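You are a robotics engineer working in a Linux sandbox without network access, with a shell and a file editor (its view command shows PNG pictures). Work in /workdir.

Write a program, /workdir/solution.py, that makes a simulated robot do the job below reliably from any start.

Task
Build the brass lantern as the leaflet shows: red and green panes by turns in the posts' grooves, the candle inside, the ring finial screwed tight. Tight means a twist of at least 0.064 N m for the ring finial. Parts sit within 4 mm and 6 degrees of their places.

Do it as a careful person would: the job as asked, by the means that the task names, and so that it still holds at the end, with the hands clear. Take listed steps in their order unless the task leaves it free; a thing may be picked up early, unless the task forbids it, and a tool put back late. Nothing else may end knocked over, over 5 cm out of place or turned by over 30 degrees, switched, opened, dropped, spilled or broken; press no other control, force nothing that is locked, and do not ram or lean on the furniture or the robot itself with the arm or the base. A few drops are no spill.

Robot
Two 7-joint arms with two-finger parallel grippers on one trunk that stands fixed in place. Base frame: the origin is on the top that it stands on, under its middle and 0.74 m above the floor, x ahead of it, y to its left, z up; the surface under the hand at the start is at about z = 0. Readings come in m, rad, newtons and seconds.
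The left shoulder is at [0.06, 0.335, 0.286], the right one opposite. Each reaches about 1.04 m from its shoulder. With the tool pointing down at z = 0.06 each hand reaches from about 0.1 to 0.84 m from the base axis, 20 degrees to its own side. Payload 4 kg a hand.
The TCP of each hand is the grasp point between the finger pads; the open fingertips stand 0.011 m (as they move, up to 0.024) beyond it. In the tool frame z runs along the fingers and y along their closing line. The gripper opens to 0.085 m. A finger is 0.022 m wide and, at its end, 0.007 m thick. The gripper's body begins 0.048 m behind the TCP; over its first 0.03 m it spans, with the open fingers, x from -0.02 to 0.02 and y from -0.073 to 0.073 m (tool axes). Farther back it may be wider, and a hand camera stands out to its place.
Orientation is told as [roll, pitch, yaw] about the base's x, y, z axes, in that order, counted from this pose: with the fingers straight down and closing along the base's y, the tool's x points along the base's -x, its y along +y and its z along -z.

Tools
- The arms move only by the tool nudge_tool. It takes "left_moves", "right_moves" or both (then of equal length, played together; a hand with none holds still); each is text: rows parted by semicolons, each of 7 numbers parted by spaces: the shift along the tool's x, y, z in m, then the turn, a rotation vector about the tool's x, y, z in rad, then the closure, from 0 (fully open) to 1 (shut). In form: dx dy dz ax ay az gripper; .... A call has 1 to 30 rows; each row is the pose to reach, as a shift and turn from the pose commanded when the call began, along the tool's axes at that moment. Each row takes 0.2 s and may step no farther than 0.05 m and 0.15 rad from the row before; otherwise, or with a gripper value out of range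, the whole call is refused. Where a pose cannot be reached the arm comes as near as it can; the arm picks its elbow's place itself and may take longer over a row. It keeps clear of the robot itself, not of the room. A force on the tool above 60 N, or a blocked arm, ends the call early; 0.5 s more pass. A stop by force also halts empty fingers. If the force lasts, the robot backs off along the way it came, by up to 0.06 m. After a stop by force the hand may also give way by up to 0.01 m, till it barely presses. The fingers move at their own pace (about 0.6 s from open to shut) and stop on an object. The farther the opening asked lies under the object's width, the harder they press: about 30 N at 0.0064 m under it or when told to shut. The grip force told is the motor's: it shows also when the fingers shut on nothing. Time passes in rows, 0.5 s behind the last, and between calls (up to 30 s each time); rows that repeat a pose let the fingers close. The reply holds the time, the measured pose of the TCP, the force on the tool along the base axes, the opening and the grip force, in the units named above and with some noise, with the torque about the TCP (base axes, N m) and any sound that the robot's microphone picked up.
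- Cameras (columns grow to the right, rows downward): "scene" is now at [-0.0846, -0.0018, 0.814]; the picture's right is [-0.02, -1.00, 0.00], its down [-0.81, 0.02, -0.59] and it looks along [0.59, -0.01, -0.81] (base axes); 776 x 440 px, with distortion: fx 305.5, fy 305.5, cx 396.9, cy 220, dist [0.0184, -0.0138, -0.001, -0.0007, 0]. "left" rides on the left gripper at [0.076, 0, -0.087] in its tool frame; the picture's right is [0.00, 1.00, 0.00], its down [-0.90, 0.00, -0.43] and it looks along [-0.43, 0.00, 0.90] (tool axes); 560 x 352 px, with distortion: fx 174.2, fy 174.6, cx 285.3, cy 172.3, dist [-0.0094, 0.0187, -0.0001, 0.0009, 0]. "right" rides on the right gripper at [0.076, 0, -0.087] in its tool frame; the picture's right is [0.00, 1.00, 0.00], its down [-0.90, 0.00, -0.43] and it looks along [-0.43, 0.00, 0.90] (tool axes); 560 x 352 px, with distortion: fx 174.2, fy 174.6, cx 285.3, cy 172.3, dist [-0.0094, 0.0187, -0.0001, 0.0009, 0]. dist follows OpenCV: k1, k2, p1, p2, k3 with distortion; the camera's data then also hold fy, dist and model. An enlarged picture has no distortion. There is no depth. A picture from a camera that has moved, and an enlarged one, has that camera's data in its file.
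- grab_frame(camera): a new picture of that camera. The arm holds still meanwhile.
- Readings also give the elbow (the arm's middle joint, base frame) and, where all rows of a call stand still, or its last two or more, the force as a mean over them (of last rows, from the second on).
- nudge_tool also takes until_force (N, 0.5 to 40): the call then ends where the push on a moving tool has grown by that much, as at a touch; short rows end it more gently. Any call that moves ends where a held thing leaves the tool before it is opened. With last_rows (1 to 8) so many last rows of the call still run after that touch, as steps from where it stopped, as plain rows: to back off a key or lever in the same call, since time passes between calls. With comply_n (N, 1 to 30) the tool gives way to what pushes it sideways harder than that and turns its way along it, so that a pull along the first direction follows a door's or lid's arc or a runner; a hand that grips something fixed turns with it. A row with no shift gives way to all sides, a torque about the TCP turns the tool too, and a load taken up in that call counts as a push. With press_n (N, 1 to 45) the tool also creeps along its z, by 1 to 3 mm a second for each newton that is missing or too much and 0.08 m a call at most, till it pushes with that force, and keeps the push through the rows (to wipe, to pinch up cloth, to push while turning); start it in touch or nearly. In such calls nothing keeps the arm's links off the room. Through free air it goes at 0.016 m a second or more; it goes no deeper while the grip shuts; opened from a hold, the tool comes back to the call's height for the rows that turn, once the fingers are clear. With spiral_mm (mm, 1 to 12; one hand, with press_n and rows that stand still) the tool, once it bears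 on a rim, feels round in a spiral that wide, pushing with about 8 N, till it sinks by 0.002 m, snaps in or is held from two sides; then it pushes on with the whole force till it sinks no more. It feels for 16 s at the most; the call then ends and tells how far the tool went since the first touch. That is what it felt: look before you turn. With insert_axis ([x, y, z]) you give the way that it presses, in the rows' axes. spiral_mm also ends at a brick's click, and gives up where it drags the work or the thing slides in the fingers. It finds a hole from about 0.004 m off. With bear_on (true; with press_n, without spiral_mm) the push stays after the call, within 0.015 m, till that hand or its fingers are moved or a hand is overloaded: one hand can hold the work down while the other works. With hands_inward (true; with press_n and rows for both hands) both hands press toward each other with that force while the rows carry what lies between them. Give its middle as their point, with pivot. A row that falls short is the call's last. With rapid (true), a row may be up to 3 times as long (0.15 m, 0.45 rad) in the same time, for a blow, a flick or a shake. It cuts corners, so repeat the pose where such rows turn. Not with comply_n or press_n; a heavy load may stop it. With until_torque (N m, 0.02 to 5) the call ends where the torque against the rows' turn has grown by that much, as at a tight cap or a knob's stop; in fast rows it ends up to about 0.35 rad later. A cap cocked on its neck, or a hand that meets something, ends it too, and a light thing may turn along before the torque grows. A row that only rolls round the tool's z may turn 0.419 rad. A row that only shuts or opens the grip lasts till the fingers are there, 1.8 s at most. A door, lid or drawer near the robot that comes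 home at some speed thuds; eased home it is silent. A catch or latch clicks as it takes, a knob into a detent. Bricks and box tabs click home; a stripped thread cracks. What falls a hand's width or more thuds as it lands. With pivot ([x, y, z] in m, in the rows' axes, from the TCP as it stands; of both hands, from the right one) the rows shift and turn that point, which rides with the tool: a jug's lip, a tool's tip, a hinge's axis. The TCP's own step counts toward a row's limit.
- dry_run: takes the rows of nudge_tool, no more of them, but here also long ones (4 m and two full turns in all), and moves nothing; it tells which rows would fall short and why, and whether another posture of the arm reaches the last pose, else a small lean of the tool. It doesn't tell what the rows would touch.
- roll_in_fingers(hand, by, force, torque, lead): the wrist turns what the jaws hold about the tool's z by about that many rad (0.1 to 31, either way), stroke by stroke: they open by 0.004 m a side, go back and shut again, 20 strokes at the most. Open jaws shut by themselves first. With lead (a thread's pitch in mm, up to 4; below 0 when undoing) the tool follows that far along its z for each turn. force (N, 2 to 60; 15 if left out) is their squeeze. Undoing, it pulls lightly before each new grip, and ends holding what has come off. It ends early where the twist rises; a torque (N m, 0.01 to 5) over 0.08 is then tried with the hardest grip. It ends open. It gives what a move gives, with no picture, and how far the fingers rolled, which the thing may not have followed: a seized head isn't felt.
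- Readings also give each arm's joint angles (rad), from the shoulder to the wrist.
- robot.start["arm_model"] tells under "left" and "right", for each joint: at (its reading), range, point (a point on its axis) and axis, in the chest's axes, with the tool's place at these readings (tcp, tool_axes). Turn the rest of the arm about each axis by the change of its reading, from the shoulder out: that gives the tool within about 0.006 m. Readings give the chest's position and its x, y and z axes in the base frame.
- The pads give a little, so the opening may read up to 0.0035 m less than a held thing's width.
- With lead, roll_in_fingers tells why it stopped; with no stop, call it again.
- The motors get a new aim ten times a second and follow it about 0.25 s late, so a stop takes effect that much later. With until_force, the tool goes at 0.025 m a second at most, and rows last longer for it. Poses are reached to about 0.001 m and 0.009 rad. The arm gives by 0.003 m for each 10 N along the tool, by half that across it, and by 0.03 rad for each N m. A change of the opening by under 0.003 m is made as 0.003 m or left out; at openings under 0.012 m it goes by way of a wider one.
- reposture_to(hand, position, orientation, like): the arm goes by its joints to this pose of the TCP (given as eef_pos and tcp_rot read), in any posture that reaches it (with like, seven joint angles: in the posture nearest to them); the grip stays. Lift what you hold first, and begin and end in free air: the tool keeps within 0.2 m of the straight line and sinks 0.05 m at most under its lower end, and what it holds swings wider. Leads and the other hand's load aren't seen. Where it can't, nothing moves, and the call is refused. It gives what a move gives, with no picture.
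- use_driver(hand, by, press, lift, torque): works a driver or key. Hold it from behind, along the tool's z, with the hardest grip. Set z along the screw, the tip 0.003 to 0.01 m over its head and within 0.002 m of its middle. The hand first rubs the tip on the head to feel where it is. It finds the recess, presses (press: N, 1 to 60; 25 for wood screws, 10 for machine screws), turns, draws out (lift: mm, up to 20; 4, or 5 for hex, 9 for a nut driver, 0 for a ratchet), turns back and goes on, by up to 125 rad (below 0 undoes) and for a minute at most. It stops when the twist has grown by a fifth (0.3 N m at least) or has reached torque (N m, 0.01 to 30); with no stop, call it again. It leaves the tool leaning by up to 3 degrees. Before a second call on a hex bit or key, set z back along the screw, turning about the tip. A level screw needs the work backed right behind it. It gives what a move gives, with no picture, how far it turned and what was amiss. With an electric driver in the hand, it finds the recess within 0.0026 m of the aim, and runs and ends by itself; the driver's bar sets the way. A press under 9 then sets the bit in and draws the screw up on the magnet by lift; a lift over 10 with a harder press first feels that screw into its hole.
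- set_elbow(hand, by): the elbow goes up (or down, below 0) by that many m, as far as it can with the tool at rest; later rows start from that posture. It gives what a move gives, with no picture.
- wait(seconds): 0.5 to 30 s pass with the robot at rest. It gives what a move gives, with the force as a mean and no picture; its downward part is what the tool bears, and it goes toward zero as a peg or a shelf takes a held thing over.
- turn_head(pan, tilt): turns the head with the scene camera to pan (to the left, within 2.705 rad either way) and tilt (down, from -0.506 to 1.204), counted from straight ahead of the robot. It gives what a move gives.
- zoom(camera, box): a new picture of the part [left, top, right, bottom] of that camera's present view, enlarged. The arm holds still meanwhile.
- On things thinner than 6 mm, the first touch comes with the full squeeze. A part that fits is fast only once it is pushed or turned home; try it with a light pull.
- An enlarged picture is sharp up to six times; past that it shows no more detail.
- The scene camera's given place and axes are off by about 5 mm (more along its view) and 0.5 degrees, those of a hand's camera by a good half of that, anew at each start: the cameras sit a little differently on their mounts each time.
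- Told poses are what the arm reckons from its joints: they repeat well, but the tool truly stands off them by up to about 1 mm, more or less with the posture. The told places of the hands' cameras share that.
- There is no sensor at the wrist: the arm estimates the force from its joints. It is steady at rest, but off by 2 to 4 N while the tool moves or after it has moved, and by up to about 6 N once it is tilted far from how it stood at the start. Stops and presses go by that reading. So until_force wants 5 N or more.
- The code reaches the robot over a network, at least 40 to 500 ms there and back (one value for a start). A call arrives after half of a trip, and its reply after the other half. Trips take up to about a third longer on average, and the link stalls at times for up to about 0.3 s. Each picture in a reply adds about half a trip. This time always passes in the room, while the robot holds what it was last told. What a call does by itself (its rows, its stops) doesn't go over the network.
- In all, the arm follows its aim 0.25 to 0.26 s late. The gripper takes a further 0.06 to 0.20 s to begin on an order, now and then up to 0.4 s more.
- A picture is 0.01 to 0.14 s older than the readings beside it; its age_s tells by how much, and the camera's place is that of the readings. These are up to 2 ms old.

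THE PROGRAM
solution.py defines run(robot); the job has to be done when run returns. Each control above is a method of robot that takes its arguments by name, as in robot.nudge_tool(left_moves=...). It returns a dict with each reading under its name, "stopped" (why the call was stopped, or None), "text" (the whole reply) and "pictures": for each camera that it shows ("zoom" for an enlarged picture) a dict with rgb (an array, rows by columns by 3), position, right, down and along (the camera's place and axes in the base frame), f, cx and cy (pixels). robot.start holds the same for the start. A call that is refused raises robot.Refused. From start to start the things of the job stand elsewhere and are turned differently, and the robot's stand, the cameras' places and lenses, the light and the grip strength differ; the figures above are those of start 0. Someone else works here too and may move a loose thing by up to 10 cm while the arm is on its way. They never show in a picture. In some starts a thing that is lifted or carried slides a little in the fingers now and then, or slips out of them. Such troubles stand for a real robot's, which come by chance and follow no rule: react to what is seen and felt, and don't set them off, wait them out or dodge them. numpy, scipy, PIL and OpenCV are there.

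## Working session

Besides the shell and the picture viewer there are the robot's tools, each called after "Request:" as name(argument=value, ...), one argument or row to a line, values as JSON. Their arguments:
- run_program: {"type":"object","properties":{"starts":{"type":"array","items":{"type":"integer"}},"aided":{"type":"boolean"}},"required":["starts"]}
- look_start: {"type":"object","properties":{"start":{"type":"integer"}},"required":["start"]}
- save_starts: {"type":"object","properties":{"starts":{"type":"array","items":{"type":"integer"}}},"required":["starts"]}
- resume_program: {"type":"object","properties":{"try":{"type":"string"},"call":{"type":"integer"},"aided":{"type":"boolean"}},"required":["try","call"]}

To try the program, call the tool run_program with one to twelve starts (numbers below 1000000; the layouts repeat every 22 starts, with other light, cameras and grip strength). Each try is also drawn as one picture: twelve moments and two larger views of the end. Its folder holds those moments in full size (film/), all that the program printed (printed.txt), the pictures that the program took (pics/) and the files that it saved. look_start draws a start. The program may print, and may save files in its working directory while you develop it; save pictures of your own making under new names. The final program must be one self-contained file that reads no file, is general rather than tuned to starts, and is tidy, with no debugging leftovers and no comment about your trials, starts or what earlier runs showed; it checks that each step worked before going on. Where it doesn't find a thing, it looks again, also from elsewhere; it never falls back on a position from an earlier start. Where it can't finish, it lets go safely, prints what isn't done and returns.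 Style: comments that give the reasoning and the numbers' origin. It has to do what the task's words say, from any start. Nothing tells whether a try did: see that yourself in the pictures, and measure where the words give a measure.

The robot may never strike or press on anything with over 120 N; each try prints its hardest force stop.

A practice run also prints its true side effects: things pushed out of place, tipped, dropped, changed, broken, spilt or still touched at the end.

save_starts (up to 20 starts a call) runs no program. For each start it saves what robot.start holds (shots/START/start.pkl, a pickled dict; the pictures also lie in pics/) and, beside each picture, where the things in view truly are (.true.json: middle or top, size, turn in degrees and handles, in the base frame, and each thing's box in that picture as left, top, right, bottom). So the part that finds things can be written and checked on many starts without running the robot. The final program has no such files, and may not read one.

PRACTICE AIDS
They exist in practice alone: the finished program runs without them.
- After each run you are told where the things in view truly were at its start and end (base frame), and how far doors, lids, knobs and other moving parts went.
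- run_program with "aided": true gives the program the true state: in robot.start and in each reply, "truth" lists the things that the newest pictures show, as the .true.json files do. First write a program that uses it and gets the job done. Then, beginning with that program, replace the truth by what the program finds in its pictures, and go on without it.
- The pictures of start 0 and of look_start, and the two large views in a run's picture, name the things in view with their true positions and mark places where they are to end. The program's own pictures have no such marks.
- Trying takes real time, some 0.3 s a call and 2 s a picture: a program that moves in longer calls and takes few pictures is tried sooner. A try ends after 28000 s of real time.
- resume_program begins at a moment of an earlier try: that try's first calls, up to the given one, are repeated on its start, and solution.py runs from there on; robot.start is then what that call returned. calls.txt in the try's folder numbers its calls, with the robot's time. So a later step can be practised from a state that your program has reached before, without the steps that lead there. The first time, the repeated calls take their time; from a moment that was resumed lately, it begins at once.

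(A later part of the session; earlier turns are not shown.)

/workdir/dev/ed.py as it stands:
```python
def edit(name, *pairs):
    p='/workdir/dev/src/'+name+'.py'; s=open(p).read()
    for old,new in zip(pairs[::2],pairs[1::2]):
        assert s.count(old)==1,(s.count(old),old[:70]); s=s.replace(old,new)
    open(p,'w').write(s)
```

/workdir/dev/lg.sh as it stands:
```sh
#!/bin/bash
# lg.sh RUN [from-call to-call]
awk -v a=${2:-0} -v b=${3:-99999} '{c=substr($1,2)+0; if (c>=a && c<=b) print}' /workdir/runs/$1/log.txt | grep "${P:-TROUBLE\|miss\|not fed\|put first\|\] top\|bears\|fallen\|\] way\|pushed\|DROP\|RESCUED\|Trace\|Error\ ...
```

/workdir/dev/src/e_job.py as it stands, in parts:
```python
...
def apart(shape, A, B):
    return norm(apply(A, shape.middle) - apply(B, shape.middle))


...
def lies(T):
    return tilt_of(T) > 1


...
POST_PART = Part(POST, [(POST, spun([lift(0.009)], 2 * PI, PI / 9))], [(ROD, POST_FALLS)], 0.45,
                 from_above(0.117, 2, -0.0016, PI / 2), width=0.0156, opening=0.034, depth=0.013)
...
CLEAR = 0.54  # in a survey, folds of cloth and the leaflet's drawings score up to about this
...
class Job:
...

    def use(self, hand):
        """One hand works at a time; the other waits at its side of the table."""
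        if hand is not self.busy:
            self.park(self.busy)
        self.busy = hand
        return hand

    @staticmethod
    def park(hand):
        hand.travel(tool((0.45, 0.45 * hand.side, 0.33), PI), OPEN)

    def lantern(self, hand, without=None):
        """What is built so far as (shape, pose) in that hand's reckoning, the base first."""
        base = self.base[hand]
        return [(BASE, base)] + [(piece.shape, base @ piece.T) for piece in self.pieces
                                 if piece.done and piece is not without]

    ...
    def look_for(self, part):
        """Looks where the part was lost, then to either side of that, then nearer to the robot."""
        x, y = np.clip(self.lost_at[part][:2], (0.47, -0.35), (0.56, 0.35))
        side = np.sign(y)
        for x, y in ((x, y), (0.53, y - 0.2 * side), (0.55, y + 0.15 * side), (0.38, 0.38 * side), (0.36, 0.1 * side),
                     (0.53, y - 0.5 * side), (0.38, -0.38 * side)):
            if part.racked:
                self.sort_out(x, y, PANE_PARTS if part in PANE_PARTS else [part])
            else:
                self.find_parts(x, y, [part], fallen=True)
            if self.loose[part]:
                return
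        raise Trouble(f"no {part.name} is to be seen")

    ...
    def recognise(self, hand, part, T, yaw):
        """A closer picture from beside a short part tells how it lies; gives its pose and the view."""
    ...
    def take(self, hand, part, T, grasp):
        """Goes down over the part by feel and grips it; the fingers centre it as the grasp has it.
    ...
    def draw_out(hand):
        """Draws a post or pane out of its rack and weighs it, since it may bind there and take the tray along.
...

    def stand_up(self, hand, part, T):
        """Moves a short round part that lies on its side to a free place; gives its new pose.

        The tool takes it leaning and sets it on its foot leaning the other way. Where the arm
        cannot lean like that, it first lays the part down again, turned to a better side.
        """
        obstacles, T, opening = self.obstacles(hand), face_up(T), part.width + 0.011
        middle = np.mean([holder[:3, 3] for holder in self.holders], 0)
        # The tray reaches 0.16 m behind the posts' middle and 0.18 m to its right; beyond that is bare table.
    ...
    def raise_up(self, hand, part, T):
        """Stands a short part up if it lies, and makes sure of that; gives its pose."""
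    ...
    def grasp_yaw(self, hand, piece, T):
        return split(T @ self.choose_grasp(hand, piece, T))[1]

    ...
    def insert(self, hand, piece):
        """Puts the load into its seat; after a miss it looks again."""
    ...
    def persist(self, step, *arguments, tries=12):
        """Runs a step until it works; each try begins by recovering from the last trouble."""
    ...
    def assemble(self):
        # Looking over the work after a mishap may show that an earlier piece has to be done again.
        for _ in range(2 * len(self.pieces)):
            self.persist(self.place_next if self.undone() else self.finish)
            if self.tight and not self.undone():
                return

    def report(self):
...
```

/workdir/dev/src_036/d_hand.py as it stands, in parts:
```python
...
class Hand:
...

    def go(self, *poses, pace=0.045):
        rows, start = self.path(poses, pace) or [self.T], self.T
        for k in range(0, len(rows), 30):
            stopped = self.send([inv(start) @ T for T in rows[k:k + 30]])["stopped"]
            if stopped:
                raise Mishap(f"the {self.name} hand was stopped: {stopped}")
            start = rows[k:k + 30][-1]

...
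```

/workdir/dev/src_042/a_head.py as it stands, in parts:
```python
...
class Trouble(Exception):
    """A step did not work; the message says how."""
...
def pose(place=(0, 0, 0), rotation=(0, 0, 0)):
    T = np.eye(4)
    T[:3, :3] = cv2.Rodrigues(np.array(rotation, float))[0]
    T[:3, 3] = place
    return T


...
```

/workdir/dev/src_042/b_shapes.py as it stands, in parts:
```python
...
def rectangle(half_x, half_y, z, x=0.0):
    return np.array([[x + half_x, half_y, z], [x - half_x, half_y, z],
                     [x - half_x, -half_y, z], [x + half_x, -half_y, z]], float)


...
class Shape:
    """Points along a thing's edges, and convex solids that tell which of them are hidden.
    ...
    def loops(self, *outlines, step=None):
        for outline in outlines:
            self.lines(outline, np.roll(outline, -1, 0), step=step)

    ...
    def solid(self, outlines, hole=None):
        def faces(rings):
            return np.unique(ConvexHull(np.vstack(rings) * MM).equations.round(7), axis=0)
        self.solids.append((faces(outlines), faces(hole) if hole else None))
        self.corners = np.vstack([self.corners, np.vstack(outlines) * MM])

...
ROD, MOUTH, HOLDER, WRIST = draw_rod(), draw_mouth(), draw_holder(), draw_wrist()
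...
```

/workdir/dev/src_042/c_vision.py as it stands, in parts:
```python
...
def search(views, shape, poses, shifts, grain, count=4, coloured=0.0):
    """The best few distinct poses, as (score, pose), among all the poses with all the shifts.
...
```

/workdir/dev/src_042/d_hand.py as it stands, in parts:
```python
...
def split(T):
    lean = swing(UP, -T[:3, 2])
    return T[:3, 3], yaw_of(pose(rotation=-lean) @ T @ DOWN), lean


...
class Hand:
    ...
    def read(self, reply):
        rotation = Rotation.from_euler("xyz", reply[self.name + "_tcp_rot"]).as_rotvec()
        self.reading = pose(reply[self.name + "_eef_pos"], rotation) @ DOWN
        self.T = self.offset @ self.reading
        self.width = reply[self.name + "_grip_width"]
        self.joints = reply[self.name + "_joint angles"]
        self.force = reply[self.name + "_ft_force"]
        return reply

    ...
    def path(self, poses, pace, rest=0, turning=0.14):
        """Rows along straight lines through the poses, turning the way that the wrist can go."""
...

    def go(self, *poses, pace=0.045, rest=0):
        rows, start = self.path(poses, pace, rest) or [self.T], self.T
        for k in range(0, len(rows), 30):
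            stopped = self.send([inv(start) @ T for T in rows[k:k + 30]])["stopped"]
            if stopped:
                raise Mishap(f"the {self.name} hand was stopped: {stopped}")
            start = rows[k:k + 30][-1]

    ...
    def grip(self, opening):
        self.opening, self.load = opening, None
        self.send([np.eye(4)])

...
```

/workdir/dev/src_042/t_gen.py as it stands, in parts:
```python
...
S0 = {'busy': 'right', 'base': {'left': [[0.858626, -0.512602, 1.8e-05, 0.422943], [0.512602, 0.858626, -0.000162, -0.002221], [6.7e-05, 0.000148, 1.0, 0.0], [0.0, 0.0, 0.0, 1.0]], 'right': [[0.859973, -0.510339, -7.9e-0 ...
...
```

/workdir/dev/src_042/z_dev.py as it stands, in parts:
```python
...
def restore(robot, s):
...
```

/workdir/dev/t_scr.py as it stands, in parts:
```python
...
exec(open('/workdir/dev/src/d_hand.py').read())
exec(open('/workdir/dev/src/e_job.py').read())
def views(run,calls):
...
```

View /workdir/view/a.png

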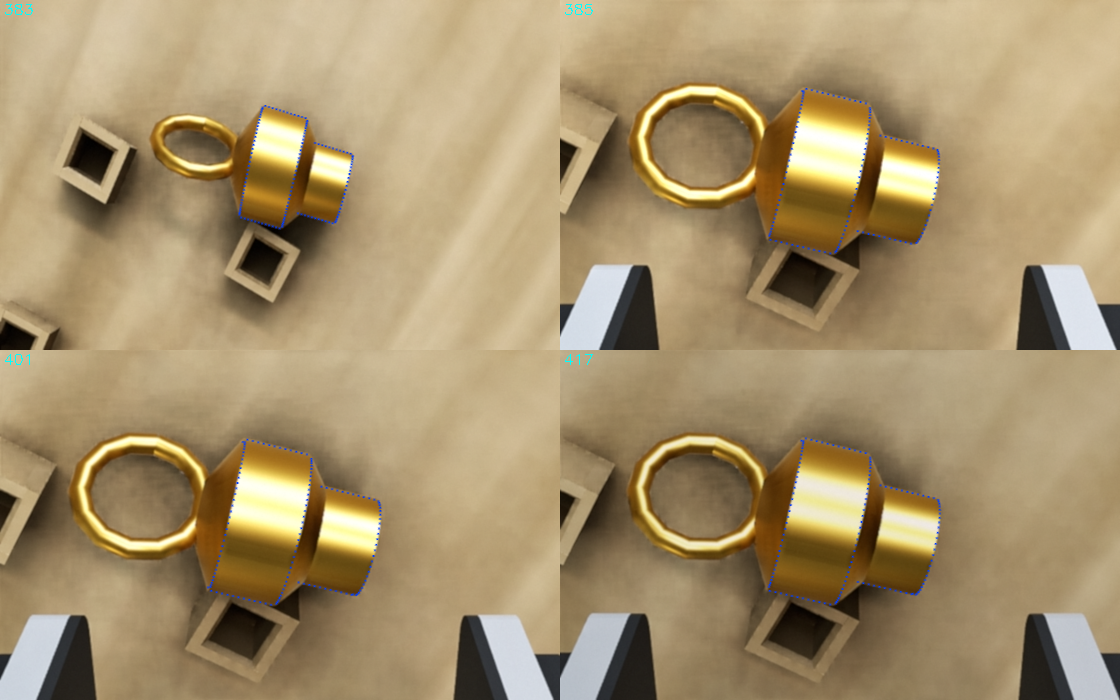

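```bash
cd /workdir; sed -n 1,296p dev/src/b_shapes.py
```

```text
# ------------------------------------------------------------------------------------ shapes

def ring(radius, z, corners=16):
    a = np.arange(corners) * 2 * PI / corners
    return np.column_stack([radius * np.cos(a), radius * np.sin(a), np.full(corners, z)])


def hexagon(apothem, z):
    return ring(apothem / np.cos(PI / 6), z, 6)


def rectangle(half_x, half_y, z, x=0.0):
    return np.array([[x + half_x, half_y, z], [x - half_x, half_y, z],
                     [x - half_x, -half_y, z], [x + half_x, -half_y, z]], float)


def level(outline, z):
    return np.column_stack([outline, np.full(len(outline), z)])


class Shape:
    """Points along a thing's edges, and convex solids that tell which of them are hidden.

    It is drawn in mm. An edge point with a bulge lies on the axis of a round surface of that
    radius and stands for the surface's outline, wherever that is seen from.
    """

    def __init__(self, name="", colour="brass", step=2.0, period=2 * PI):
        self.name, self.colour, self.step = name, colour, step
        self.period = period  # the least turn about z that leaves it alike; 0 for round things
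        self.points, self.tangents = np.zeros((0, 3)), np.zeros((0, 3))
        self.bulges, self.solids, self.corners = np.zeros(0), [], np.zeros((0, 3))

    def add(self, points, tangents, bulge=0.0):
        self.points = np.vstack([self.points, points * MM])
        self.tangents = np.vstack([self.tangents, unit(np.broadcast_to(tangents, points.shape))])
        self.bulges = np.r_[self.bulges, np.full(len(points), bulge * MM)]

    def lines(self, starts, ends, bulge=0.0, step=None):
        for a, b in zip(np.array(starts, float), np.array(ends, float)):
            n = max(1, round(norm(b - a) / (step or self.step)))
            self.add(a + np.outer(np.arange(n) + 0.5, b - a) / n, b - a, bulge)

    def loops(self, *outlines, step=None):
        for outline in outlines:
            self.lines(outline, np.roll(outline, -1, 0), step=step)

    def circle(self, radius, z):
        points = ring(radius, z, round(2 * PI * radius / self.step))
        self.add(points, np.cross(UP, points))

    def barrel(self, radius, bottom, top):
        for side in (-radius, radius):
            self.lines([(0, 0, bottom)], [(0, 0, top)], side)

    def solid(self, outlines, hole=None):
        def faces(rings):
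            return np.unique(ConvexHull(np.vstack(rings) * MM).equations.round(7), axis=0)
        self.solids.append((faces(outlines), faces(hole) if hole else None))
        self.corners = np.vstack([self.corners, np.vstack(outlines) * MM])

    @property
    def middle(self):
        return (self.corners.min(0) + self.corners.max(0)) / 2

    @property
    def top(self):
        return UP * self.corners[:, 2].max()

    def outline(self, eye):
        """The edge points as they lie for an eye at that place."""
        if not self.bulges.any():
            return self.points
        side = np.cross(self.tangents, eye - self.points)
        distance = norm(side, axis=1, keepdims=True) + 1e-9
        side, bulges = side / distance, self.bulges[:, None]
        k = np.clip(bulges / distance, -0.99, 0.99)
        return self.points + bulges * (side * np.sqrt(1 - k * k) + np.cross(side, self.tangents) * k)

    def hides(self, points, eye):
        """Which of the points have one of the solids between them and the eye."""
        length = norm(eye - points, axis=1)
        rays = (eye - points) / length[:, None]

        def span(faces, grow):
            slope = rays @ faces[:, :3].T
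            slope[np.abs(slope) < 1e-9] = 1e-9
            t = (grow - points @ faces[:, :3].T - faces[:, 3]) / slope
            return (np.where(slope < 0, t, 0).max(1, initial=0),
                    np.minimum(np.where(slope > 0, t, np.inf).min(1), length))

        hidden = np.zeros(len(points), bool)
        for faces, hole in self.solids:
            # Solids shrink by 0.1 mm so as not to hide their own edges.
            enter, leave = span(faces, -1e-4)
            hit = leave > enter
            if hole is not None and hit.any():
                hole_enter, hole_leave = span(hole, 1e-4)
                hit &= (hole_enter > enter) | (hole_leave < leave)
            hidden |= hit
        return hidden

    def clearance(self, points):
        """About how near the nearest of the points comes to the solids; below 0 inside one."""
        return min((points @ faces[:, :3].T + faces[:, 3]).max(1).min() for faces, _ in self.solids)


# The parts' sizes were measured in close pictures, to about 0.3 mm. Each stands on its origin.

def draw_base():
    s = Shape("base", period=SIXTH)
    s.loops(hexagon(71.15, 7.6), hexagon(67.05, 12))
    s.solid([hexagon(71.15, 2), hexagon(71.15, 7.6), hexagon(67.05, 12)])
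    s.solid([hexagon(57.95, 12), hexagon(57.95, 25.8)], [hexagon(49.45, 0), hexagon(49.45, 40)])
    for k in range(6):
        corner, side = turn(k * SIXTH), turn((k + 0.5) * SIXTH)
        mouth, outside = ([apply(corner, rectangle(half, half, z, 62)) for z in heights]
                          for half, heights in ((5.6, (0, 26, 40)), (8.17, (12, 26))))
        s.loops(mouth[1])
        s.lines(outside[1][[1, 3, 3]], outside[1][[0, 2, 0]])
        s.solid(outside, mouth)
        for apothem in (57.95, 49.45):
            s.lines(apply(side, [(apothem, -20, 26)]), apply(side, [(apothem, 20, 26)]))
    s.circle(18.95, 20)
    s.circle(16.6, 20)
    s.solid([ring(18.95, 12), ring(18.95, 20)], [ring(16.9, 0), ring(16.9, 40)])
    return s


def draw_cup():
    s = Shape("cup", step=1.5, period=0)
    s.circle(15, 28.3)
    s.circle(12.1, 28.3)
    s.circle(15, 0.5)
    s.barrel(15, 1, 28)
    s.solid([ring(15, 0), ring(15, 28.3)])
    return s


def draw_mouth():
    """The cup's inner rim, which alone tells its top from its foot."""
    s = Shape("cup", step=1, period=0)
    s.circle(12.1, 28.3)
    return s


def draw_candle():
    s = Shape("candle", "wax", step=1.5, period=0)
    s.circle(10.5, 61.5)
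    s.circle(10.5, 0)
    s.barrel(10.5, 0, 61.5)
    s.solid([ring(10.5, 0), ring(10.5, 61.5)])
    for side in (-0.8, 0.8):  # the wick has many points, as it alone tells the top from the foot
        s.lines([(0, 0, 62.5)], [(0, 0, 67)], side, step=0.25)
    return s


def draw_post():
    """The flat back faces +x, the two grooves lie 60 degrees to either side of -x."""
    s = Shape("post")
    half = np.array([(6.45, 2.05), (1.5, 6.8), (-1.65, 12.2), (-2.55, 11.5), (0.55, 6.25),
                     (-5.75, 2.75), (-8.7, 8.0), (-9.6, 7.4), (-6.75, 2.2)])
    section = np.vstack([half, half[::-1] * (1, -1)])
    s.loops(level(section, 117), step=0.8)
    s.loops(level(section, 13), rectangle(4.5, 4.5, 1), step=1.5)
    s.lines(rectangle(4.5, 4.5, 1), rectangle(4.5, 4.5, 13))
    upright = section[[0, 2, 7, 10, 15, 17]]
    s.lines(level(upright, 13), level(upright, 117), step=5)
    for piece in ([0, 1, 4, 5, 8, 9, 12, 13, 16, 17], [1, 2, 3, 4], [5, 6, 7, 8],
                  [9, 10, 11, 12], [13, 14, 15, 16]):
        s.solid([level(section[piece], 13), level(section[piece], 117)])
    s.solid([rectangle(4.5, 4.5, 0), rectangle(4.5, 4.5, 13)])
    return s


def draw_rod():
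    """A post as it looks from afar, whichever way it faces."""
    s = Shape("post", step=4, period=0)
    s.circle(9.5, 117)
    s.barrel(9.5, 13, 117)
    s.barrel(5, 0, 13)
    s.solid([ring(9.5, 13), ring(9.5, 117)])
    s.solid([ring(5, 0), ring(5, 13)])
    return s


def draw_pane(colour, close):
    """It is 50 wide along x, 3 thick and 100 tall, with its corners cut by 2.

    Close over it the camera sees it edge on. Then only the short edges at its corners tell
    where it is along its width, so they get many points.
    """
    s = Shape(colour + " pane", colour, period=PI)
    plates = [rectangle(half, 1.5, z) for half, z in ((23, 0), (25, 2), (25, 98), (23, 100))]
    s.loops(plates[0], plates[3], step=1.5)
    for below, above in zip(plates, plates[1:]):
        s.lines(below, above, step=4)
    if close:
        for plate in (plates[1], plates[3]):
            ends = plate * (1, 0.6, 1)
            s.lines(ends[[0, 1]], ends[[3, 2]], step=0.06)
    s.solid(plates)
    return s


def draw_crown():
    """A plate with a skirt below it and a collar on top."""
    s = Shape("crown", step=3, period=SIXTH)
    s.loops(hexagon(65.5, 0), hexagon(64.7, 14), hexagon(40, 14), hexagon(40, 27.3), hexagon(38, 27.3),
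            hexagon(30, 14), hexagon(63, 0), hexagon(63, 11))
    s.solid([hexagon(65.5, 0), hexagon(64.7, 14)], [hexagon(63, -5), hexagon(63, 40)])
    s.solid([hexagon(64.7, 11), hexagon(64.7, 14)], [hexagon(30, -5), hexagon(30, 40)])
    s.solid([hexagon(40, 14), hexagon(40, 27.3)], [hexagon(38, -5), hexagon(38, 40)])
    return s


def draw_roof():
    s = Shape("roof", period=SIXTH)
    slopes = [hexagon(41, 26), hexagon(38, 36), hexagon(12, 57.5)]
    knob = [hexagon(11.1, 57.5), hexagon(11.1, 74)]
    s.loops(*slopes, knob[1])
    s.lines(slopes[1], slopes[2])
    s.lines(*knob)
    s.solid([hexagon(41, 14)] + slopes)
    s.solid(knob)
    s.solid([hexagon(36, 0), hexagon(36, 14)])
    s.solid([ring(3, 74), ring(3, 86)])
    return s


def draw_finial(with_ring):
    """The ring helps to spot it; the body alone is round and simpler to measure."""
    s = Shape("finial", step=1, period=PI * with_ring)
    s.circle(8.9, 0)
    s.barrel(8.9, 0, 11)
    s.circle(13.9, 14)
    s.circle(13.9, 26)
    s.barrel(13.9, 14, 26)
    s.solid([ring(8.9, 0), ring(8.9, 11)])
    s.solid([ring(8.9, 11), ring(13.9, 14), ring(13.9, 26), ring(6, 32)])
    if with_ring:
        hoop = ring(1, 0, 48)[:, [2, 0, 1]]
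        for side in (-1.85, 1.85):
            s.add(10.8 * hoop + (0, 0, 41), np.cross((1, 0, 0), hoop), side)
        s.solid([ring(12.6, x)[:, [2, 0, 1]] + (0, 0, 41) for x in (-0.1, 0.1)],
                [ring(9, x)[:, [2, 0, 1]] + (0, 0, 41) for x in (-1, 1)])
    return s


def draw_holder():
    """What a post leaves behind on the tray, from the post's origin."""
    s = Shape("holder")
    s.solid([rectangle(8.5, 8.5, z) for z in (0, 13)])
    return s


def draw_top(name, colour, outline, period):
    """Only the top of a thing, for things whose sides are too faint to find them by."""
    s = Shape(name, colour, period=period)
    s.loops(outline)
    s.solid([outline, outline - UP])
    return s


def finger_reach(opening):
    """How far the fingertips stand beyond the TCP: 11 mm when open, 24 mm when shut."""
    return 0.024 - 0.013 * (opening / 0.085) ** 2


@cache
def draw_fingers(opening_mm):
    """In the tool's frame: the pads and the links behind them."""
    s = Shape()
    tip, inner = finger_reach(opening_mm * MM) / MM, opening_mm / 2
    for side in (-1, 1):
        s.solid([rectangle(11, 3.5, z) + (0, side * (inner + 3.5), 0) for z in (tip - 38, tip)])
        s.solid([rectangle(14, half, z) + (0, side * (inner + 4 + half), 0)
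                 for half, z in ((4, tip - 30), (14, -48))])
    return s


def draw_wrist():
    """In the tool's frame: the gripper's body, the camera and the arm up to the wrist joint."""
    s = Shape()
    s.solid([rectangle(20, 73, z) for z in (-78, -48)])
    s.solid([ring(48, z) for z in (-350, -78)])
    s.solid([rectangle(33, 28, z, 73) for z in (-125, -70)])
    return s


BASE, CUP, CANDLE, POST = draw_base(), draw_cup(), draw_candle(), draw_post()
CROWN, ROOF, FINIAL = draw_crown(), draw_roof(), draw_finial(False)
ROD, MOUTH, HOLDER, WRIST = draw_rod(), draw_mouth(), draw_holder(), draw_wrist()
PANES = {colour: draw_pane(colour, True) for colour in ("red", "green")}
```

```bash
cd /workdir; cat > /tmp/e.py <<'E'
import sys; sys.path.insert(0,'/workdir/dev'); from ed import edit
edit('b_shapes','''    s = Shape("holder")
    s.solid([rectangle(8.5, 8.5, z) for z in (0, 13)])
''','''    s = Shape("holder", step=1)
    s.loops(*(rectangle(half, half, z) for half, z in ((8.5, 7), (8.5, 13), (4, 13))))
    s.solid([rectangle(8.5, 8.5, z) for z in (0, 13)])
''')
edit('e_job','''        self.home[part] = T
        self.take(''','''        self.home[part] = T
        self.holders = [T if part is POST_PART and apart(ROD, T, U) < 0.012 else U for U in self.holders]
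        self.take(''',
'''        if before - hand.force[2] > 3.5:''','''        if before - hand.force[2] > 4.5:''',
'''        The part weighs under 1 N, the tray's end about 5. The hand sinks a little at the last, as it
        did before the grip, so that the friction in its joints is the same in both readings.''',
'''        The part alone weighs 1 N, with the tray's end 6.5, and the reading strays by 3. The hand sinks a
        little at the last, as it did before the grip, so that its joints rub alike in both readings.''',
'''        if not part.racked:
            if lies(T):
                T = self.raise_up(hand, part, T)
            T, view = self.recognise(hand, part, T, self.grasp_yaw(hand, piece, T))
            if lies(T):
                self.loose[part] = [(1, T)]
                raise Trouble(f"the {part.name} lies on its side")
            views = [view]
''','''        if not part.racked:
            for _ in range(2):  # it may show only in the closer picture that it lies
                if lies(T):
                    T = self.raise_up(hand, part, T)
                T, view = self.recognise(hand, part, T, self.grasp_yaw(hand, piece, T))
                if not lies(T):
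                    break
            else:
                raise Trouble(f"the {part.name} lies on its side")
            views = [view]
''')
E
python3 /tmp/e.py; cat dev/src/t_fin.py; cat > dev/src/t_all.py <<'E'


def run(robot):
    j = restore(robot, S)
    j.slots = j.slots or [np.array(T) for n in ("red pane", "green pane") for T in S0["loose"][n]]
    j.holders = [pose(T[:3, 3]) for T in j.holders]
    with suppress(Trouble):
        j.assemble()
    j.trouble = None
    j.persist(j.leave)
    print(j.report())
E
python3 dev/mk.py t_all.py S=043_start176:377 S0=043_start176:78 && dev/build.sh t_gen.py; for s in 166 167 171 178; do echo == $s; P='survey red\|believe red\|TROUBLE\|sorted red' W=330 dev/lg.sh 043_start$s | grep -v finial | head -12; done
```

```text
def run(robot):
    j = Job(robot); j.begin(); h = j.right
    if tilt_of(j.loose[CANDLE_PART][0]) > 1:
        cup = j.place(h, CUP_PART, lift(0.012)); j.place(h, CANDLE_PART, lift(0.018), [cup]); return
    T, v = j.recognise(h, ROOF_PART, j.loose.pop(ROOF_PART)[0], PI); T = j.measure(h, ROOF_PART, T, PI, [v])
    roof = Piece(ROOF, inv(j.base[h]) @ T); j.built.append(roof)
    j.place(h, FINIAL_PART, roof.T @ lift(0.074), [roof])
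== 166
[26 53] survey red pane [(0.83, '[530. 191.   8.] y90.0 t0.0'), (0.63, '[389. 188.   8.] y82.5 t0.0'), (0.47, '[326. 494.   8.] y82.5 t0.0'), (0.47, '[356. 500.   8.] y112.5 t0.0')]
[218 416] believe red pane 0.79 tint 0.79 [390.6 186.2   8.2] y91.6 t0.2 [-0.  0.  1.]
[253 491] believe red pane 0.87 tint 0.92 [530.7 190.1   8.2] y91.2 t0.5 [-0.01  0.01  1.  ]
[294 581] believe red pane 0.26 tint 0.54 [335.5 489.    8. ] y89.2 t1.0 [-0.01 -0.01  1.  ]
[294 581] TROUBLE the red pane is not where it was seen
[301 593] sorted red pane 0.83 mid [565.1 191.3  62.1] [-0.06  0.04  1.  ]
[303 628] believe red pane 0.8 tint 0.78 [564.6 186.1  11.8] y91.6 t1.9 [0.   0.03 1.  ]
== 167
[26 54] survey red pane [(0.83, '[443. 233.   8.] y90.0 t0.0'), (0.66, '[620. 224.   8.] y82.5 t0.0'), (0.43, '[374. 494.   8.] y90.0 t0.0')]
[187 340] believe red pane 0.8 tint 0.94 [445.6 232.3   8.1] y86.7 t0.2 [-0.  0.  1.]
[217 405] believe red pane 0.82 tint 0.85 [619.8 223.7   8.3] y87.2 t0.1 [0. 0. 1.]
[255 490] believe red pane 0.27 tint 0.47 [384.3 497.    8. ] y87.7 t1.2 [-0.02  0.    1.  ]
[255 490] TROUBLE the red pane is not where it was seen
[262 502] sorted red pane 0.62 mid [586.3 224.1  59.3] [-0.04  0.03  1.  ]
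[264 534] believe red pane 0.75 tint 0.95 [586.5 225.5   9.5] y87.3 t0.8 [-0.01  0.    1.  ]
== 171
[26 52] survey red pane [(0.82, '[437. 104.   8.] y90.0 t0.0'), (0.76, '[578.  98.   8.] y82.5 t0.0'), (0.56, '[389. 422.   8.] y112.5 t0.0'), (0.52, '[374. 377.   8.] y90.0 t0.0')]
[175 310] believe red pane 0.29 tint 0.86 [366.3 409.    8.9] y125.6 t7.7 [0.11 0.08 0.99]
[175 310] TROUBLE the red pane is not where it was seen
[182 323] sorted red pane 0.49 mid [326.7 408.7  22.1] [0.34 0.88 0.32]
[184 359] believe red pane 0.86 tint 0.95 [437.7 105.3   8.3] y86.3 t0.2 [0. 0. 1.]
[214 426] believe red pane 0.87 tint 0.85 [577.1  96.9   8.1] y86.7 t0.2 [0. 0. 1.]
[249 509] sorted red pane 0.5 mid [ 357.6 -268.4   55.3] [0.13 0.06 0.99]
[251 541] believe red pane 0.47 tint 0.03 [ 350.3 -264.1    4.9] y94.4 t2.7 [-0.01  0.05  1.  ]
[251 541] TROUBLE the red pane is not where it was seen
[258 555] sorted red pane 0.44 mid [ 351.5 -199.2   55.6] [0.11 0.01 0.99]
[264 595] sorted red pane 0.67 mid [618.6  95.3  55.8] [-0.05 -0.04  1.  ]
[267 630] believe red pane 0.78 tint 0.79 [611.7  95.3   5.6] y86.4 t1.3 [ 0.01 -0.02  1.  ]
== 178
[26 56] survey red pane [(0.85, '[443. 197.   8.] y105.0 t0.0'), (0.68, '[584. 224.   8.] y97.5 t0.0'), (0.44, '[623. 221.   8.] y82.5 t0.0')]
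[189 371] believe red pane 0.85 tint 0.9 [446.5 197.    8.1] y101.3 t0.1 [0. 0. 1.]
[219 439] believe red pane 0.82 tint 0.87 [583.1 225.    8. ] y101.7 t0.4 [0.01 0.   1.  ]
[255 520] believe red pane 0.46 tint 0.51 [625.3 229.2   8. ] y81.8 t0.2 [-0.  0.  1.]
[255 520] TROUBLE the red pane is not where it was seen
[262 532] sorted red pane 0.77 mid [618.2 232.   56.8] [-0.   -0.01  1.  ]
[264 567] believe red pane 0.88 tint 0.94 [617.7 232.4   7.7] y101.5 t0.1 [ 0. -0.  1.]
```

Request:
resume_program(
  try="043_start176",
  call=377,
  aided=false,
)

```text
start 176: the program ran to its end; ended at 1150 s after 82 calls; force stops 0; side effects: none; picture: runs/044_start176/film.png
truly, at the start (base frame, m): lantern base middle [0.514, 0.006, 0.013], turned 30.0 degrees; grooved post middle [0.451, -0.26, 0.067], turned 0.0 degrees; grooved post middle [0.451, -0.207, 0.067], turned 0.0 degrees; grooved post middle [0.45, -0.154, 0.067], turned 0.0 degrees; grooved post middle [0.507, -0.26, 0.067], turned 0.0 degrees; grooved post middle [0.507, -0.207, 0.067], turned 0.0 degrees; grooved post middle [0.506, -0.154, 0.067], turned 0.0 degrees; red pane middle [0.61, 0.181, 0.058], turned 85.0 degrees; green pane middle [0.54, 0.187, 0.058], turned 85.0 degrees; red pane middle [0.575, 0.184, 0.058], turned 85.0 degrees; green pane middle [0.471, 0.193, 0.058], turned 85.0 degrees; red pane middle [0.436, 0.196, 0.058], turned 85.0 degrees; green pane middle [0.506, 0.19, 0.058], turned 85.0 degrees; candle cup middle [0.553, -0.425, 0.014], turned 164.0 degrees; lantern candle middle [0.629, -0.242, 0.039], turned 143.0 degrees; lantern crown middle [0.427, 0.352, 0.021], turned -157.0 degrees
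truly, at the end (base frame, m): lantern base middle [0.514, 0.006, 0.013], turned 30.0 degrees; grooved post middle [0.514, -0.053, 0.071], turned -91.0 degrees; grooved post middle [0.566, 0.036, 0.071], turned 29.0 degrees; grooved post middle [0.462, -0.024, 0.071], turned -150.0 degrees; grooved post middle [0.514, 0.066, 0.071], turned 90.0 degrees; grooved post middle [0.566, -0.024, 0.071], turned -31.0 degrees; grooved post middle [0.462, 0.036, 0.071], turned 150.0 degrees; red pane middle [0.461, 0.006, 0.076], turned 90.0 degrees; red pane middle [0.541, -0.04, 0.076], turned 29.0 degrees; green pane middle [0.487, 0.052, 0.076], turned 30.0 degrees; red pane middle [0.541, 0.053, 0.076], turned 150.0 degrees; green pane middle [0.488, -0.04, 0.076], turned 150.0 degrees; lantern crown middle [0.514, 0.007, 0.134], turned -151.0 degrees; lantern dome middle [0.514, 0.007, 0.175], turned 91.0 degrees; ring finial middle [0.514, 0.007, 0.236], turned 36.0 degrees; yellow t-shirt middle [0.34, -0.517, 0.036], its own corners (two of the hem, then the upper outer ends) [[0.409, -0.523, 0.001], [0.347, -0.511, 0.001], [0.283, -0.456, 0.012], [0.399, -0.573, 0.004]], the middle of its top edge [0.255, -0.514, 0.002], 17% lying open
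The lantern is built, and its finial is tight.
```

```bash
cd /workdir; cat > /tmp/e.py <<'E'
import sys; sys.path.insert(0,'/workdir/dev'); from ed import edit
edit('e_job','''        hand = self.busy
        self.insert(hand, piece)
''','''        hand, origin = self.busy, self.lost_at[piece.part]
        self.insert(hand, piece)
''','''        self.astray, self.rejected = None, []
''','''        self.astray, self.rejected, self.lost_at[piece.part] = None, [], origin  # its fellows will be near that
''','''        side = np.sign(y)
''','''        side = np.sign(y)
        self.loose[part] = [(score, T) for score, T in self.loose[part] if score >= CLEAR]
''')
E
python3 /tmp/e.py; cat dev/src/t_drop.py; P='TROUBLE\|plan \|set down\|gripped\|bears\|\] top' W=190 dev/lg.sh 044_start176; tail -1 runs/044_start176/log.txt; grep -h "slipped" runs/03[357]_*/printed.txt runs/043_*/printed.txt | sort | uniq -c
```

```text
# ---- drop harness (aided runs only)
MODE = "racks"; CHANCE = {"post": 0.75, "red pane": 1, "green pane": 1, "cup": 1, "candle": 1, "crown": 1, "roof": 1, "finial": 1}
RNG = []; DROPPED = set(); TRUTH = [None]
def drop(hand):
    load, r = hand.load, RNG[0]
    up = r.uniform(0.06, 0.095); d = r.normal(0, 0.003, 2); tilt = r.normal(0, 0.02, 3)
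    note("DROP", load.part.name, round(up, 3), d.round(3), "from", show(hand.T @ load.held))
    hand.go(lift(0.04) @ hand.T, pose((*d, up)) @ hand.T @ pose(rotation=tilt))
    hand.opening = min(hand.width + 0.012, OPEN); hand.load = None
    hand.go(lift(0.05) @ hand.T, pace=0.025)
    hand.grip(0)
    raise Slip(load.part, apply(hand.T @ load.held, load.part.shape.middle))
_pick = Job.pick
def pick(self, piece):
    _pick(self, piece)
    if not DROPPED or DROPPED != {id(self.step_token)}:
        DROPPED.clear(); DROPPED.add(id(self.step_token))
        if RNG[0].random() < CHANCE[piece.part.name] and not self.busy.load.makeshift: drop(self.busy)
    else: note("RESCUED", piece.part.name, "attempt", self.attempt)
Job.pick = pick
_persist = Job.persist; TOKENS = []
def persist(self, *a, **k):
    TOKENS.append(object()); self.step_token = TOKENS[-1]
    return _persist(self, *a, **k)
Job.persist = persist
class Tap:
    def __init__(s, robot): s.robot = robot; s.start = robot.start; s.Refused = robot.Refused
    def __getattr__(s, name):
        def call(**k):
            r = getattr(s.robot, name)(**k)
            if name == "zoom": TRUTH[0] = r.get("truth")
            return r
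        return call
def truth(word):
    try:
        t = TRUTH[0] or []; t = t.get("things", []) if isinstance(t, dict) else t
        return [(x["name"][:7], x.get("centre"), x.get("yaw"), x.get("tilt")) for x in t if word in x["name"] and x.get("tilt", 0) > 4]
    except Exception as e: return repr(e) + str(TRUTH[0])[:300]
_lr = Job.look_round
def lr(self, *a):
    v = _lr(self, *a); note("truth", truth("post"), truth("pane")); return v
Job.look_round = lr
_run0 = run
def run(robot):
    robot = Tap(robot)
    RNG.append(np.random.default_rng(int(abs(sum(robot.start["left_eef_pos"]) * 1e5)) + int(robot.start["pictures"]["scene"]["rgb"].sum()) % 9973))
    if MODE == "full": return _run0(robot)
    j = Job(robot)
    def racks():
        chosen = j.pieces[8:11]; chosen = chosen + [b for p in chosen for b in p.bearers]
        def step():
            got = []; j.undone = lambda: [p for p in Job.undone(j) if p in chosen]; j.place = got.append
            try: j.place_next()
            finally: del j.undone, j.place
            for p in got: j.place(p)
        for _ in range(9):
            if any(not p.done for p in chosen): j.persist(step); note("DONE", [int(p.done) for p in j.pieces])
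    def smalls():
        def trial(piece):
            j.pick(piece); source = j.busy.load.source
            j.let_go(); j.astray = None; j.loose[piece.part].append((0.7, source))
        for k in (16, 0, 1, 15, 14, 0, 15):
            with suppress(Trouble): j.persist(trial, j.pieces[k])
    j.assemble = globals().get(MODE) or locals()[MODE]
    if MODE == "racks": j.secure_finial = lambda: None
    with suppress(Trouble): j.build()
    j.persist(j.leave)
[10 854] plan 5.18 False [ 483.9 -370.1   21.9] y161.6 t90.0 stand 0.05
[16 875] gripped 0.0276 [ 532.8 -250.2   40.2] y105.7 t162.8
[18 882] set down [ 484.  -370.9   22.8] y-108.0 t90.0
[24 890] plan 0.04 True [ 608. -326.    8.] y-112.5 t0.0 stand 0.05
[29 901] gripped 0.0276 [ 500.9 -350.2   34.6] y44.6 t154.8
[31 909] set down [ 608.  -325.5    7.5] y-112.5 t0.2
[44 928] gripped 0.0276 [ 607.7 -326.5   43.2] y29.5 t179.8
[68 1131] gripped 0.0281 [512.8   6.5 246.8] y52.8 t179.7
[69 1136] bears stopped in row 13 (right hand): the torque grew by the amount asked; the commanded pose is now the measured one
[70 1136] top [ -0.4   0.1 119.7] y-6.4 t0.3 | [  0.5   0.3 135.6] y-8.5 t0.1 | [ -0.5   0.1 208.1] y-0.0 t0.9
[72 1138] top [ -0.3  -0.2 119.4] y-3.7 t0.4 | [  0.5   0.1 135.6] y-6.1 t0.1 | [ -0.2  -0.2 208.4] y0.0 t0.8
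[76 1141] top [ -0.5  -0.  119.6] y-3.8 t0.3 | [  0.3   0.2 135.6] y-6.0 t0.0 | [ -0.6   0.1 208.1] y-0.0 t0.9
[78 1143] top [ -0.7   0.3 119.5] y-0.5 t0.4 | [ -0.2   0.5 135.4] y1.6 t0.1 | [ -1.1   0.2 207.6] y-0.0 t1.1
[80 1145] top [  0.   -0.2 119.3] y-1.6 t0.6 | [  0.5   0.2 135.2] y0.6 t0.1 | [  0.   -0.3 207.9] y-0.0 t0.7
[82 1150] end real 730 cpu 14
      4 Trouble: the crown slipped out of the fingers.
      7 Trouble: the finial slipped out of the fingers.
      9 Trouble: the green pane slipped out of the fingers.
      9 Trouble: the post slipped out of the fingers.
      3 Trouble: the red pane slipped out of the fingers.
      1 Trouble: the roof slipped out of the fingers.
```

```bash
cd /workdir; tail -qn1 runs/043_*/log.txt | awk '{print $5,$7}' | tr '\n' ';'; echo; nproc; python3 - <<'E'
import glob,re,numpy as np
for f in sorted(glob.glob('runs/03[357]_*/log.txt')+glob.glob('runs/043_*/log.txt')):
    L=open(f).read().split('\n'); g=None
    for i,l in enumerate(L):
        if '] gripped' in l: g=l; gi=i
        if 'TROUBLE' in l and 'slipped' in l:
            p=np.array(re.search(r'\[([^\]]*)\] y',g[8:]).group(1).split(),float)
            n=[x for x in L[gi:i] if '. nudge' in x]
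            q=np.array(re.search(r'nudge . \[([^\]]*)\]',n[-1]).group(1).split(),float)*1000
            k=next((j for j in range(i+1,len(L)) if 'STATE' in L[j]),i)
            print(f[5:17],l.split('the ')[1][:11],'moves',len(n),'d',(q-p).round(0),re.search(r'stopped in row (\d+)',n[-1]) and re.search(r'stopped in row (\d+)',n[-1]).group(1))
E
```

```text
2287 109;2191 111;2209 88;2222 58;2134 53;2438 265;2432 143;2355 88;2020 227;2133 52;2362 105;2446 133;
2
033_start118 post slippe moves 1 d [ 10.  48. 152.] 9
033_start120 crown slipp moves 1 d [ -2.  -1. 133.] 4
035_start139 green pane  moves 1 d [  1.   2. 125.] 4
035_start144 green pane  moves 1 d [  1.  -7. 151.] 5
035_start147 post slippe moves 1 d [ -8.  42. 151.] 8
035_start151 post slippe moves 1 d [ -1.   2. 143.] 4
035_start151 green pane  moves 1 d [ -1.  -2. 142.] 4
035_start151 green pane  moves 1 d [ -1.  -1. 144.] 4
035_start151 crown slipp moves 1 d [ -30. -127.  163.] 8
037_start155 finial slip moves 1 d [  0.  -1. 116.] 5
037_start155 roof slippe moves 1 d [  0.  -1. 147.] 4
037_start156 post slippe moves 1 d [ -2.  -0. 141.] 4
037_start156 green pane  moves 1 d [  1.  -0. 121.] 4
037_start156 green pane  moves 1 d [  1.   0. 144.] 4
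037_start156 crown slipp moves 1 d [  5. -20. 163.] 5
037_start157 green pane  moves 1 d [  0.  -2. 131.] 4
037_start157 finial slip moves 1 d [ -0.   1. 164.] 5
037_start159 post slippe moves 1 d [ -2.   1. 142.] 4
037_start159 crown slipp moves 1 d [   4. -243.  163.] 10
037_start160 finial slip moves 1 d [ -2.  -2. 114.] 4
037_start160 post slippe moves 1 d [ -0.   1. 141.] 4
037_start160 red pane sl moves 1 d [  0.   2. 133.] 4
037_start163 finial slip moves 1 d [  1.  -1. 147.] 5
037_start164 post slippe moves 1 d [  1.   1. 123.] 4
037_start164 post slippe moves 1 d [  1.  -0. 113.] 4
037_start164 green pane  moves 1 d [ -2.  -1. 134.] 4
037_start165 red pane sl moves 1 d [  0.   2. 133.] 4
037_start165 red pane sl moves 1 d [  0.   2. 123.] 4
043_start166 finial slip moves 1 d [  1.   0. 108.] 5
043_start172 finial slip moves 1 d [ -1.  -4. 164.] 9
043_start172 green pane  moves 1 d [-1. -0. 30.] 4
043_start176 finial slip moves 1 d [  1.   1. 194.] 5
043_start179 post slippe moves 1 d [-1. -1. 30.] 4
```

```bash
cd /workdir; python3 - <<'E'
import glob,re,numpy as np
for f in sorted(glob.glob('runs/03[3578]_*/log.txt')+glob.glob('runs/04[123]_*/log.txt')):
    L=open(f).read().split('\n'); last=None; out=[]
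    for i,l in enumerate(L):
        if '] believe' in l or '] fallen' in l: last=l
        if '] gripped' in l and last and 'believe post' in last:
            out.append(l.split()[3][4:]); last=None
    print(f[5:17],' '.join(out),end=' | ')
print()
E
P='nudge\|gripped\|believe' W=140 dev/lg.sh 037_start163 122 133;  P='nudge\|gripped\|believe' W=140 dev/lg.sh 038_start163 | head -20
```

```text
033_start111 56 56 56 56 56 56 | 033_start112 56 56 56 56 56 56 | 033_start116 56 56 56 56 56 56 | 033_start118 57 57 57 57 57 57 57 | 033_start119 56 56 56 56 56 56 | 033_start120 56 56 56 56 56 56 | 033_start121 57 57 57 57 57 57 | 033_start126 57 57 57 57 57 57 | 035_start132 57 57 57 57 57 57 | 035_start135 56 56 56 56 56 56 | 035_start136 56 56 56 56 56 56 | 035_start137 56 56 56 56 56 56 | 035_start139 56 56 56 56 56 56 | 035_start144 57 6 57 57 57 57 | 035_start145 56 56 56 56 56 56 | 035_start146 56 56 56 56 56 56 | 035_start147 55 55 55 55 55 55 55 | 035_start149 57 57 57 57 57 57 | 035_start150 55 55 55 55 55 55 | 035_start151 56 56 56 56 56 56 56 | 037_start154 55 55 55 55 55 55 | 037_start155 56 56 56 56 56 56 | 037_start156 56 56 56 56 56 56 56 | 037_start157 56 56 56 56 56 56 | 037_start158 55 55 55 55 55 55 | 037_start159 56 56 56 56 56 56 56 | 037_start160 56 56 56 56 56 56 56 | 037_start161 56 56 56 56 56 56 | 037_start162 57 57 57 57 57 57 | 037_start163 63 | 037_start164 57 57 57 57 57 57 57 57 | 037_start165 56 56 56 56 56 56 | 038_start163  | 041_start163 63 56 56 | 042_start163 56 56 | 043_start166 56 56 56 56 56 56 | 043_start167 56 56 56 56 56 56 | 043_start168 57 57 57 57 57 57 | 043_start169 56 56 56 56 56 56 | 043_start170 56 56 56 56 56 56 | 043_start171 55 55 55 55 55 55 | 043_start172 56 56 56 56 56 56 | 043_start173 56 56 56 56 56 56 56 | 043_start176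 56 56 56 56 56 56 56 56 | 043_start177 56 56 56 56 56 56 | 043_start178 55 55 55 55 55 55 | 043_start179 56 56 56 56 56 56 56 | 
[123 259]    . nudge r [ 0.3974 -0.2631  0.171 ] F [-1.6, -0.9, 0.5] M [0.04, -0.28, 0.11] w 0.0343 q7 -1.384  
[124 259] believe post 0.56 tint 0.89 [ 402.  -259.1    8.8] y-8.5 t0.3 [-0. -0.  1.]
[125 265]    . nudge r [ 0.4011 -0.2608  0.1557] F [-1.6, 1.4, 1.3] M [-0.17, -0.3, 0.3] w 0.0343 q7 0.965  
[126 267]    . nudge r [ 0.3999 -0.2609  0.1254] F [-0.8, -1.5, 0.4] M [0.18, -0.23, 0.26] w 0.0343 q7 0.925  
[127 268]    . nudge r [ 0.4002 -0.2607  0.1257] F [-0.3, -0.4, 0.5] M [0.12, -0.39, 0.33] w 0.0163 q7 0.927  
[127 268] gripped 0.0163 [ 400.  -259.3  125.7] y81.9 t179.8
[128 272]    . nudge r [0.4849 0.0376 0.1839] F [4.3, 6.3, 35.4] M [0.03, -0.02, 0.1] w 0.0156 q7 1.052  
[130 274]    . nudge r [0.4846 0.0377 0.1839] F [4.3, 6.4, 35.3] M [0.0, -0.01, 0.07] w 0.0156 q7 1.052  {'heard': 'thud'}
[131 277]    . nudge r [ 0.3938 -0.267   0.1497] F [-0.7, 2.5, -0.3] M [-0.53, -0.15, 0.28] w 0.0156 q7 0.998  
[132 283]    . nudge r [ 0.4008 -0.2575  0.1176] F [-0.4, 1.5, -0.4] M [-0.31, -0.08, 0.29] w 0.0156 q7 0.941  
[133 285]    . nudge r [ 0.4009 -0.2575  0.1177] F [-0.3, 1.5, -0.1] M [-0.31, -0.07, 0.3] w 0.0305 q7 0.941  
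[3 271] X gripped [-0.3, -0.2, 0.8] [0.13, -0.4, 0.36]
[5 273]    . nudge r [ 0.4008 -0.2605  0.1383] F [-0.4, -0.1, -0.9] M [-0.19, -0.16, 0.28] w 0.0161 q7 0.946 stopped in row 6 (right hand): 
[8 276]    . nudge r [ 0.3995 -0.2605  0.1255] F [-0.6, 0.6, 1.6] M [-0.26, 0.29, 0.36] w 0.0161 q7 0.927  
[11 279]    . nudge r [ 0.4007 -0.261   0.1256] F [-1.4, 0.2, -1.7] M [-0.19, -0.07, 0.07] w 0.0156 q7 1.038  
[14 284]    . nudge r [ 0.4003 -0.2613  0.1458] F [-0.6, 1.1, -6.8] M [-0.4, 0.4, 0.17] w 0.0161 q7 1.082  
[17 287]    . nudge r [ 0.4005 -0.2611  0.1259] F [-3.4, 0.3, 2.3] M [-0.32, 0.0, 0.34] w 0.0156 q7 1.038  
[20 290]    . nudge r [ 0.4016 -0.2604  0.1266] F [0.2, -0.7, 1.3] M [-0.03, -0.12, 0.79] w 0.0161 q7 0.862  
[23 293]    . nudge r [ 0.401  -0.2606  0.1665] F [-1.0, 0.0, -7.7] M [-0.11, 0.08, 0.09] w 0.0161 q7 0.93  
[26 298]    . nudge r [ 0.4024 -0.2609  0.1292] F [-1.6, 1.6, 1.1] M [-0.18, 0.2, 0.29] w 0.0156 q7 0.862  
```

```bash
cd /workdir; cat > /tmp/e.py <<'E'
import sys,re; sys.path.insert(0,'/workdir/dev'); from ed import edit
s=open('/workdir/dev/src/e_job.py').read()
a=s.index('    @staticmethod\n    def draw_out'); b=s.index('    def stand_up(')
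open('/workdir/dev/src/e_job.py','w').write(s[:a]+s[b:])
edit('e_job','''        if part.racked:
            self.draw_out(hand)
''','''        # Gripped askew, a post reads 0.7 mm too wide; it would bind in its holder and take the tray along.
        if part is POST_PART and hand.width > part.width + 0.00035 and self.attempt < 3:
            hand.grip(part.opening)
            raise Trouble("the fingers have the post askew")
''')
edit('d_hand','''        self.force = reply[self.name + "_ft_force"]
''','','''    def go(self, *poses, pace=0.045, rest=0):
        rows, start = self.path(poses, pace, rest) or [self.T], self.T''','''    def go(self, *poses, pace=0.045):
        rows, start = self.path(poses, pace) or [self.T], self.T''')
E
python3 /tmp/e.py; grep -n "rest=\|\.force\|draw_out\|\.hop(" dev/src/[a-e]_*.py; cat dev/src/z_dev.py | grep -n force; dev/build.sh
```

```text
dev/src/d_hand.py:95:    def path(self, poses, pace, rest=0, turning=0.14):
dev/src/d_hand.py:204:        rows = self.path(poses, max(pace, length / (30 - 3 * len(poses))), rest=1)
dev/src/e_job.py:622:        hand.hop(lift(height) @ goal, 0.005 * part.racked)
dev/src/e_job.py:931:        hand.hop(aim, 0.1)
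dev/src/e_job.py:1052:            hand.hop(hand.drawn_in(tool(apply(T, piece.shape.top) + 0.055 * UP, yaw + extra)), 0.03)
46:                note("   .", name[:5], h[0], np.array(r[h + "_eef_pos"]), "F", r[h + "_ft_force"], "M", r[h + "_ft_torque"], "w", r[h + "_grip_width"], "q7", r[h + "_joint angles"][6],
```

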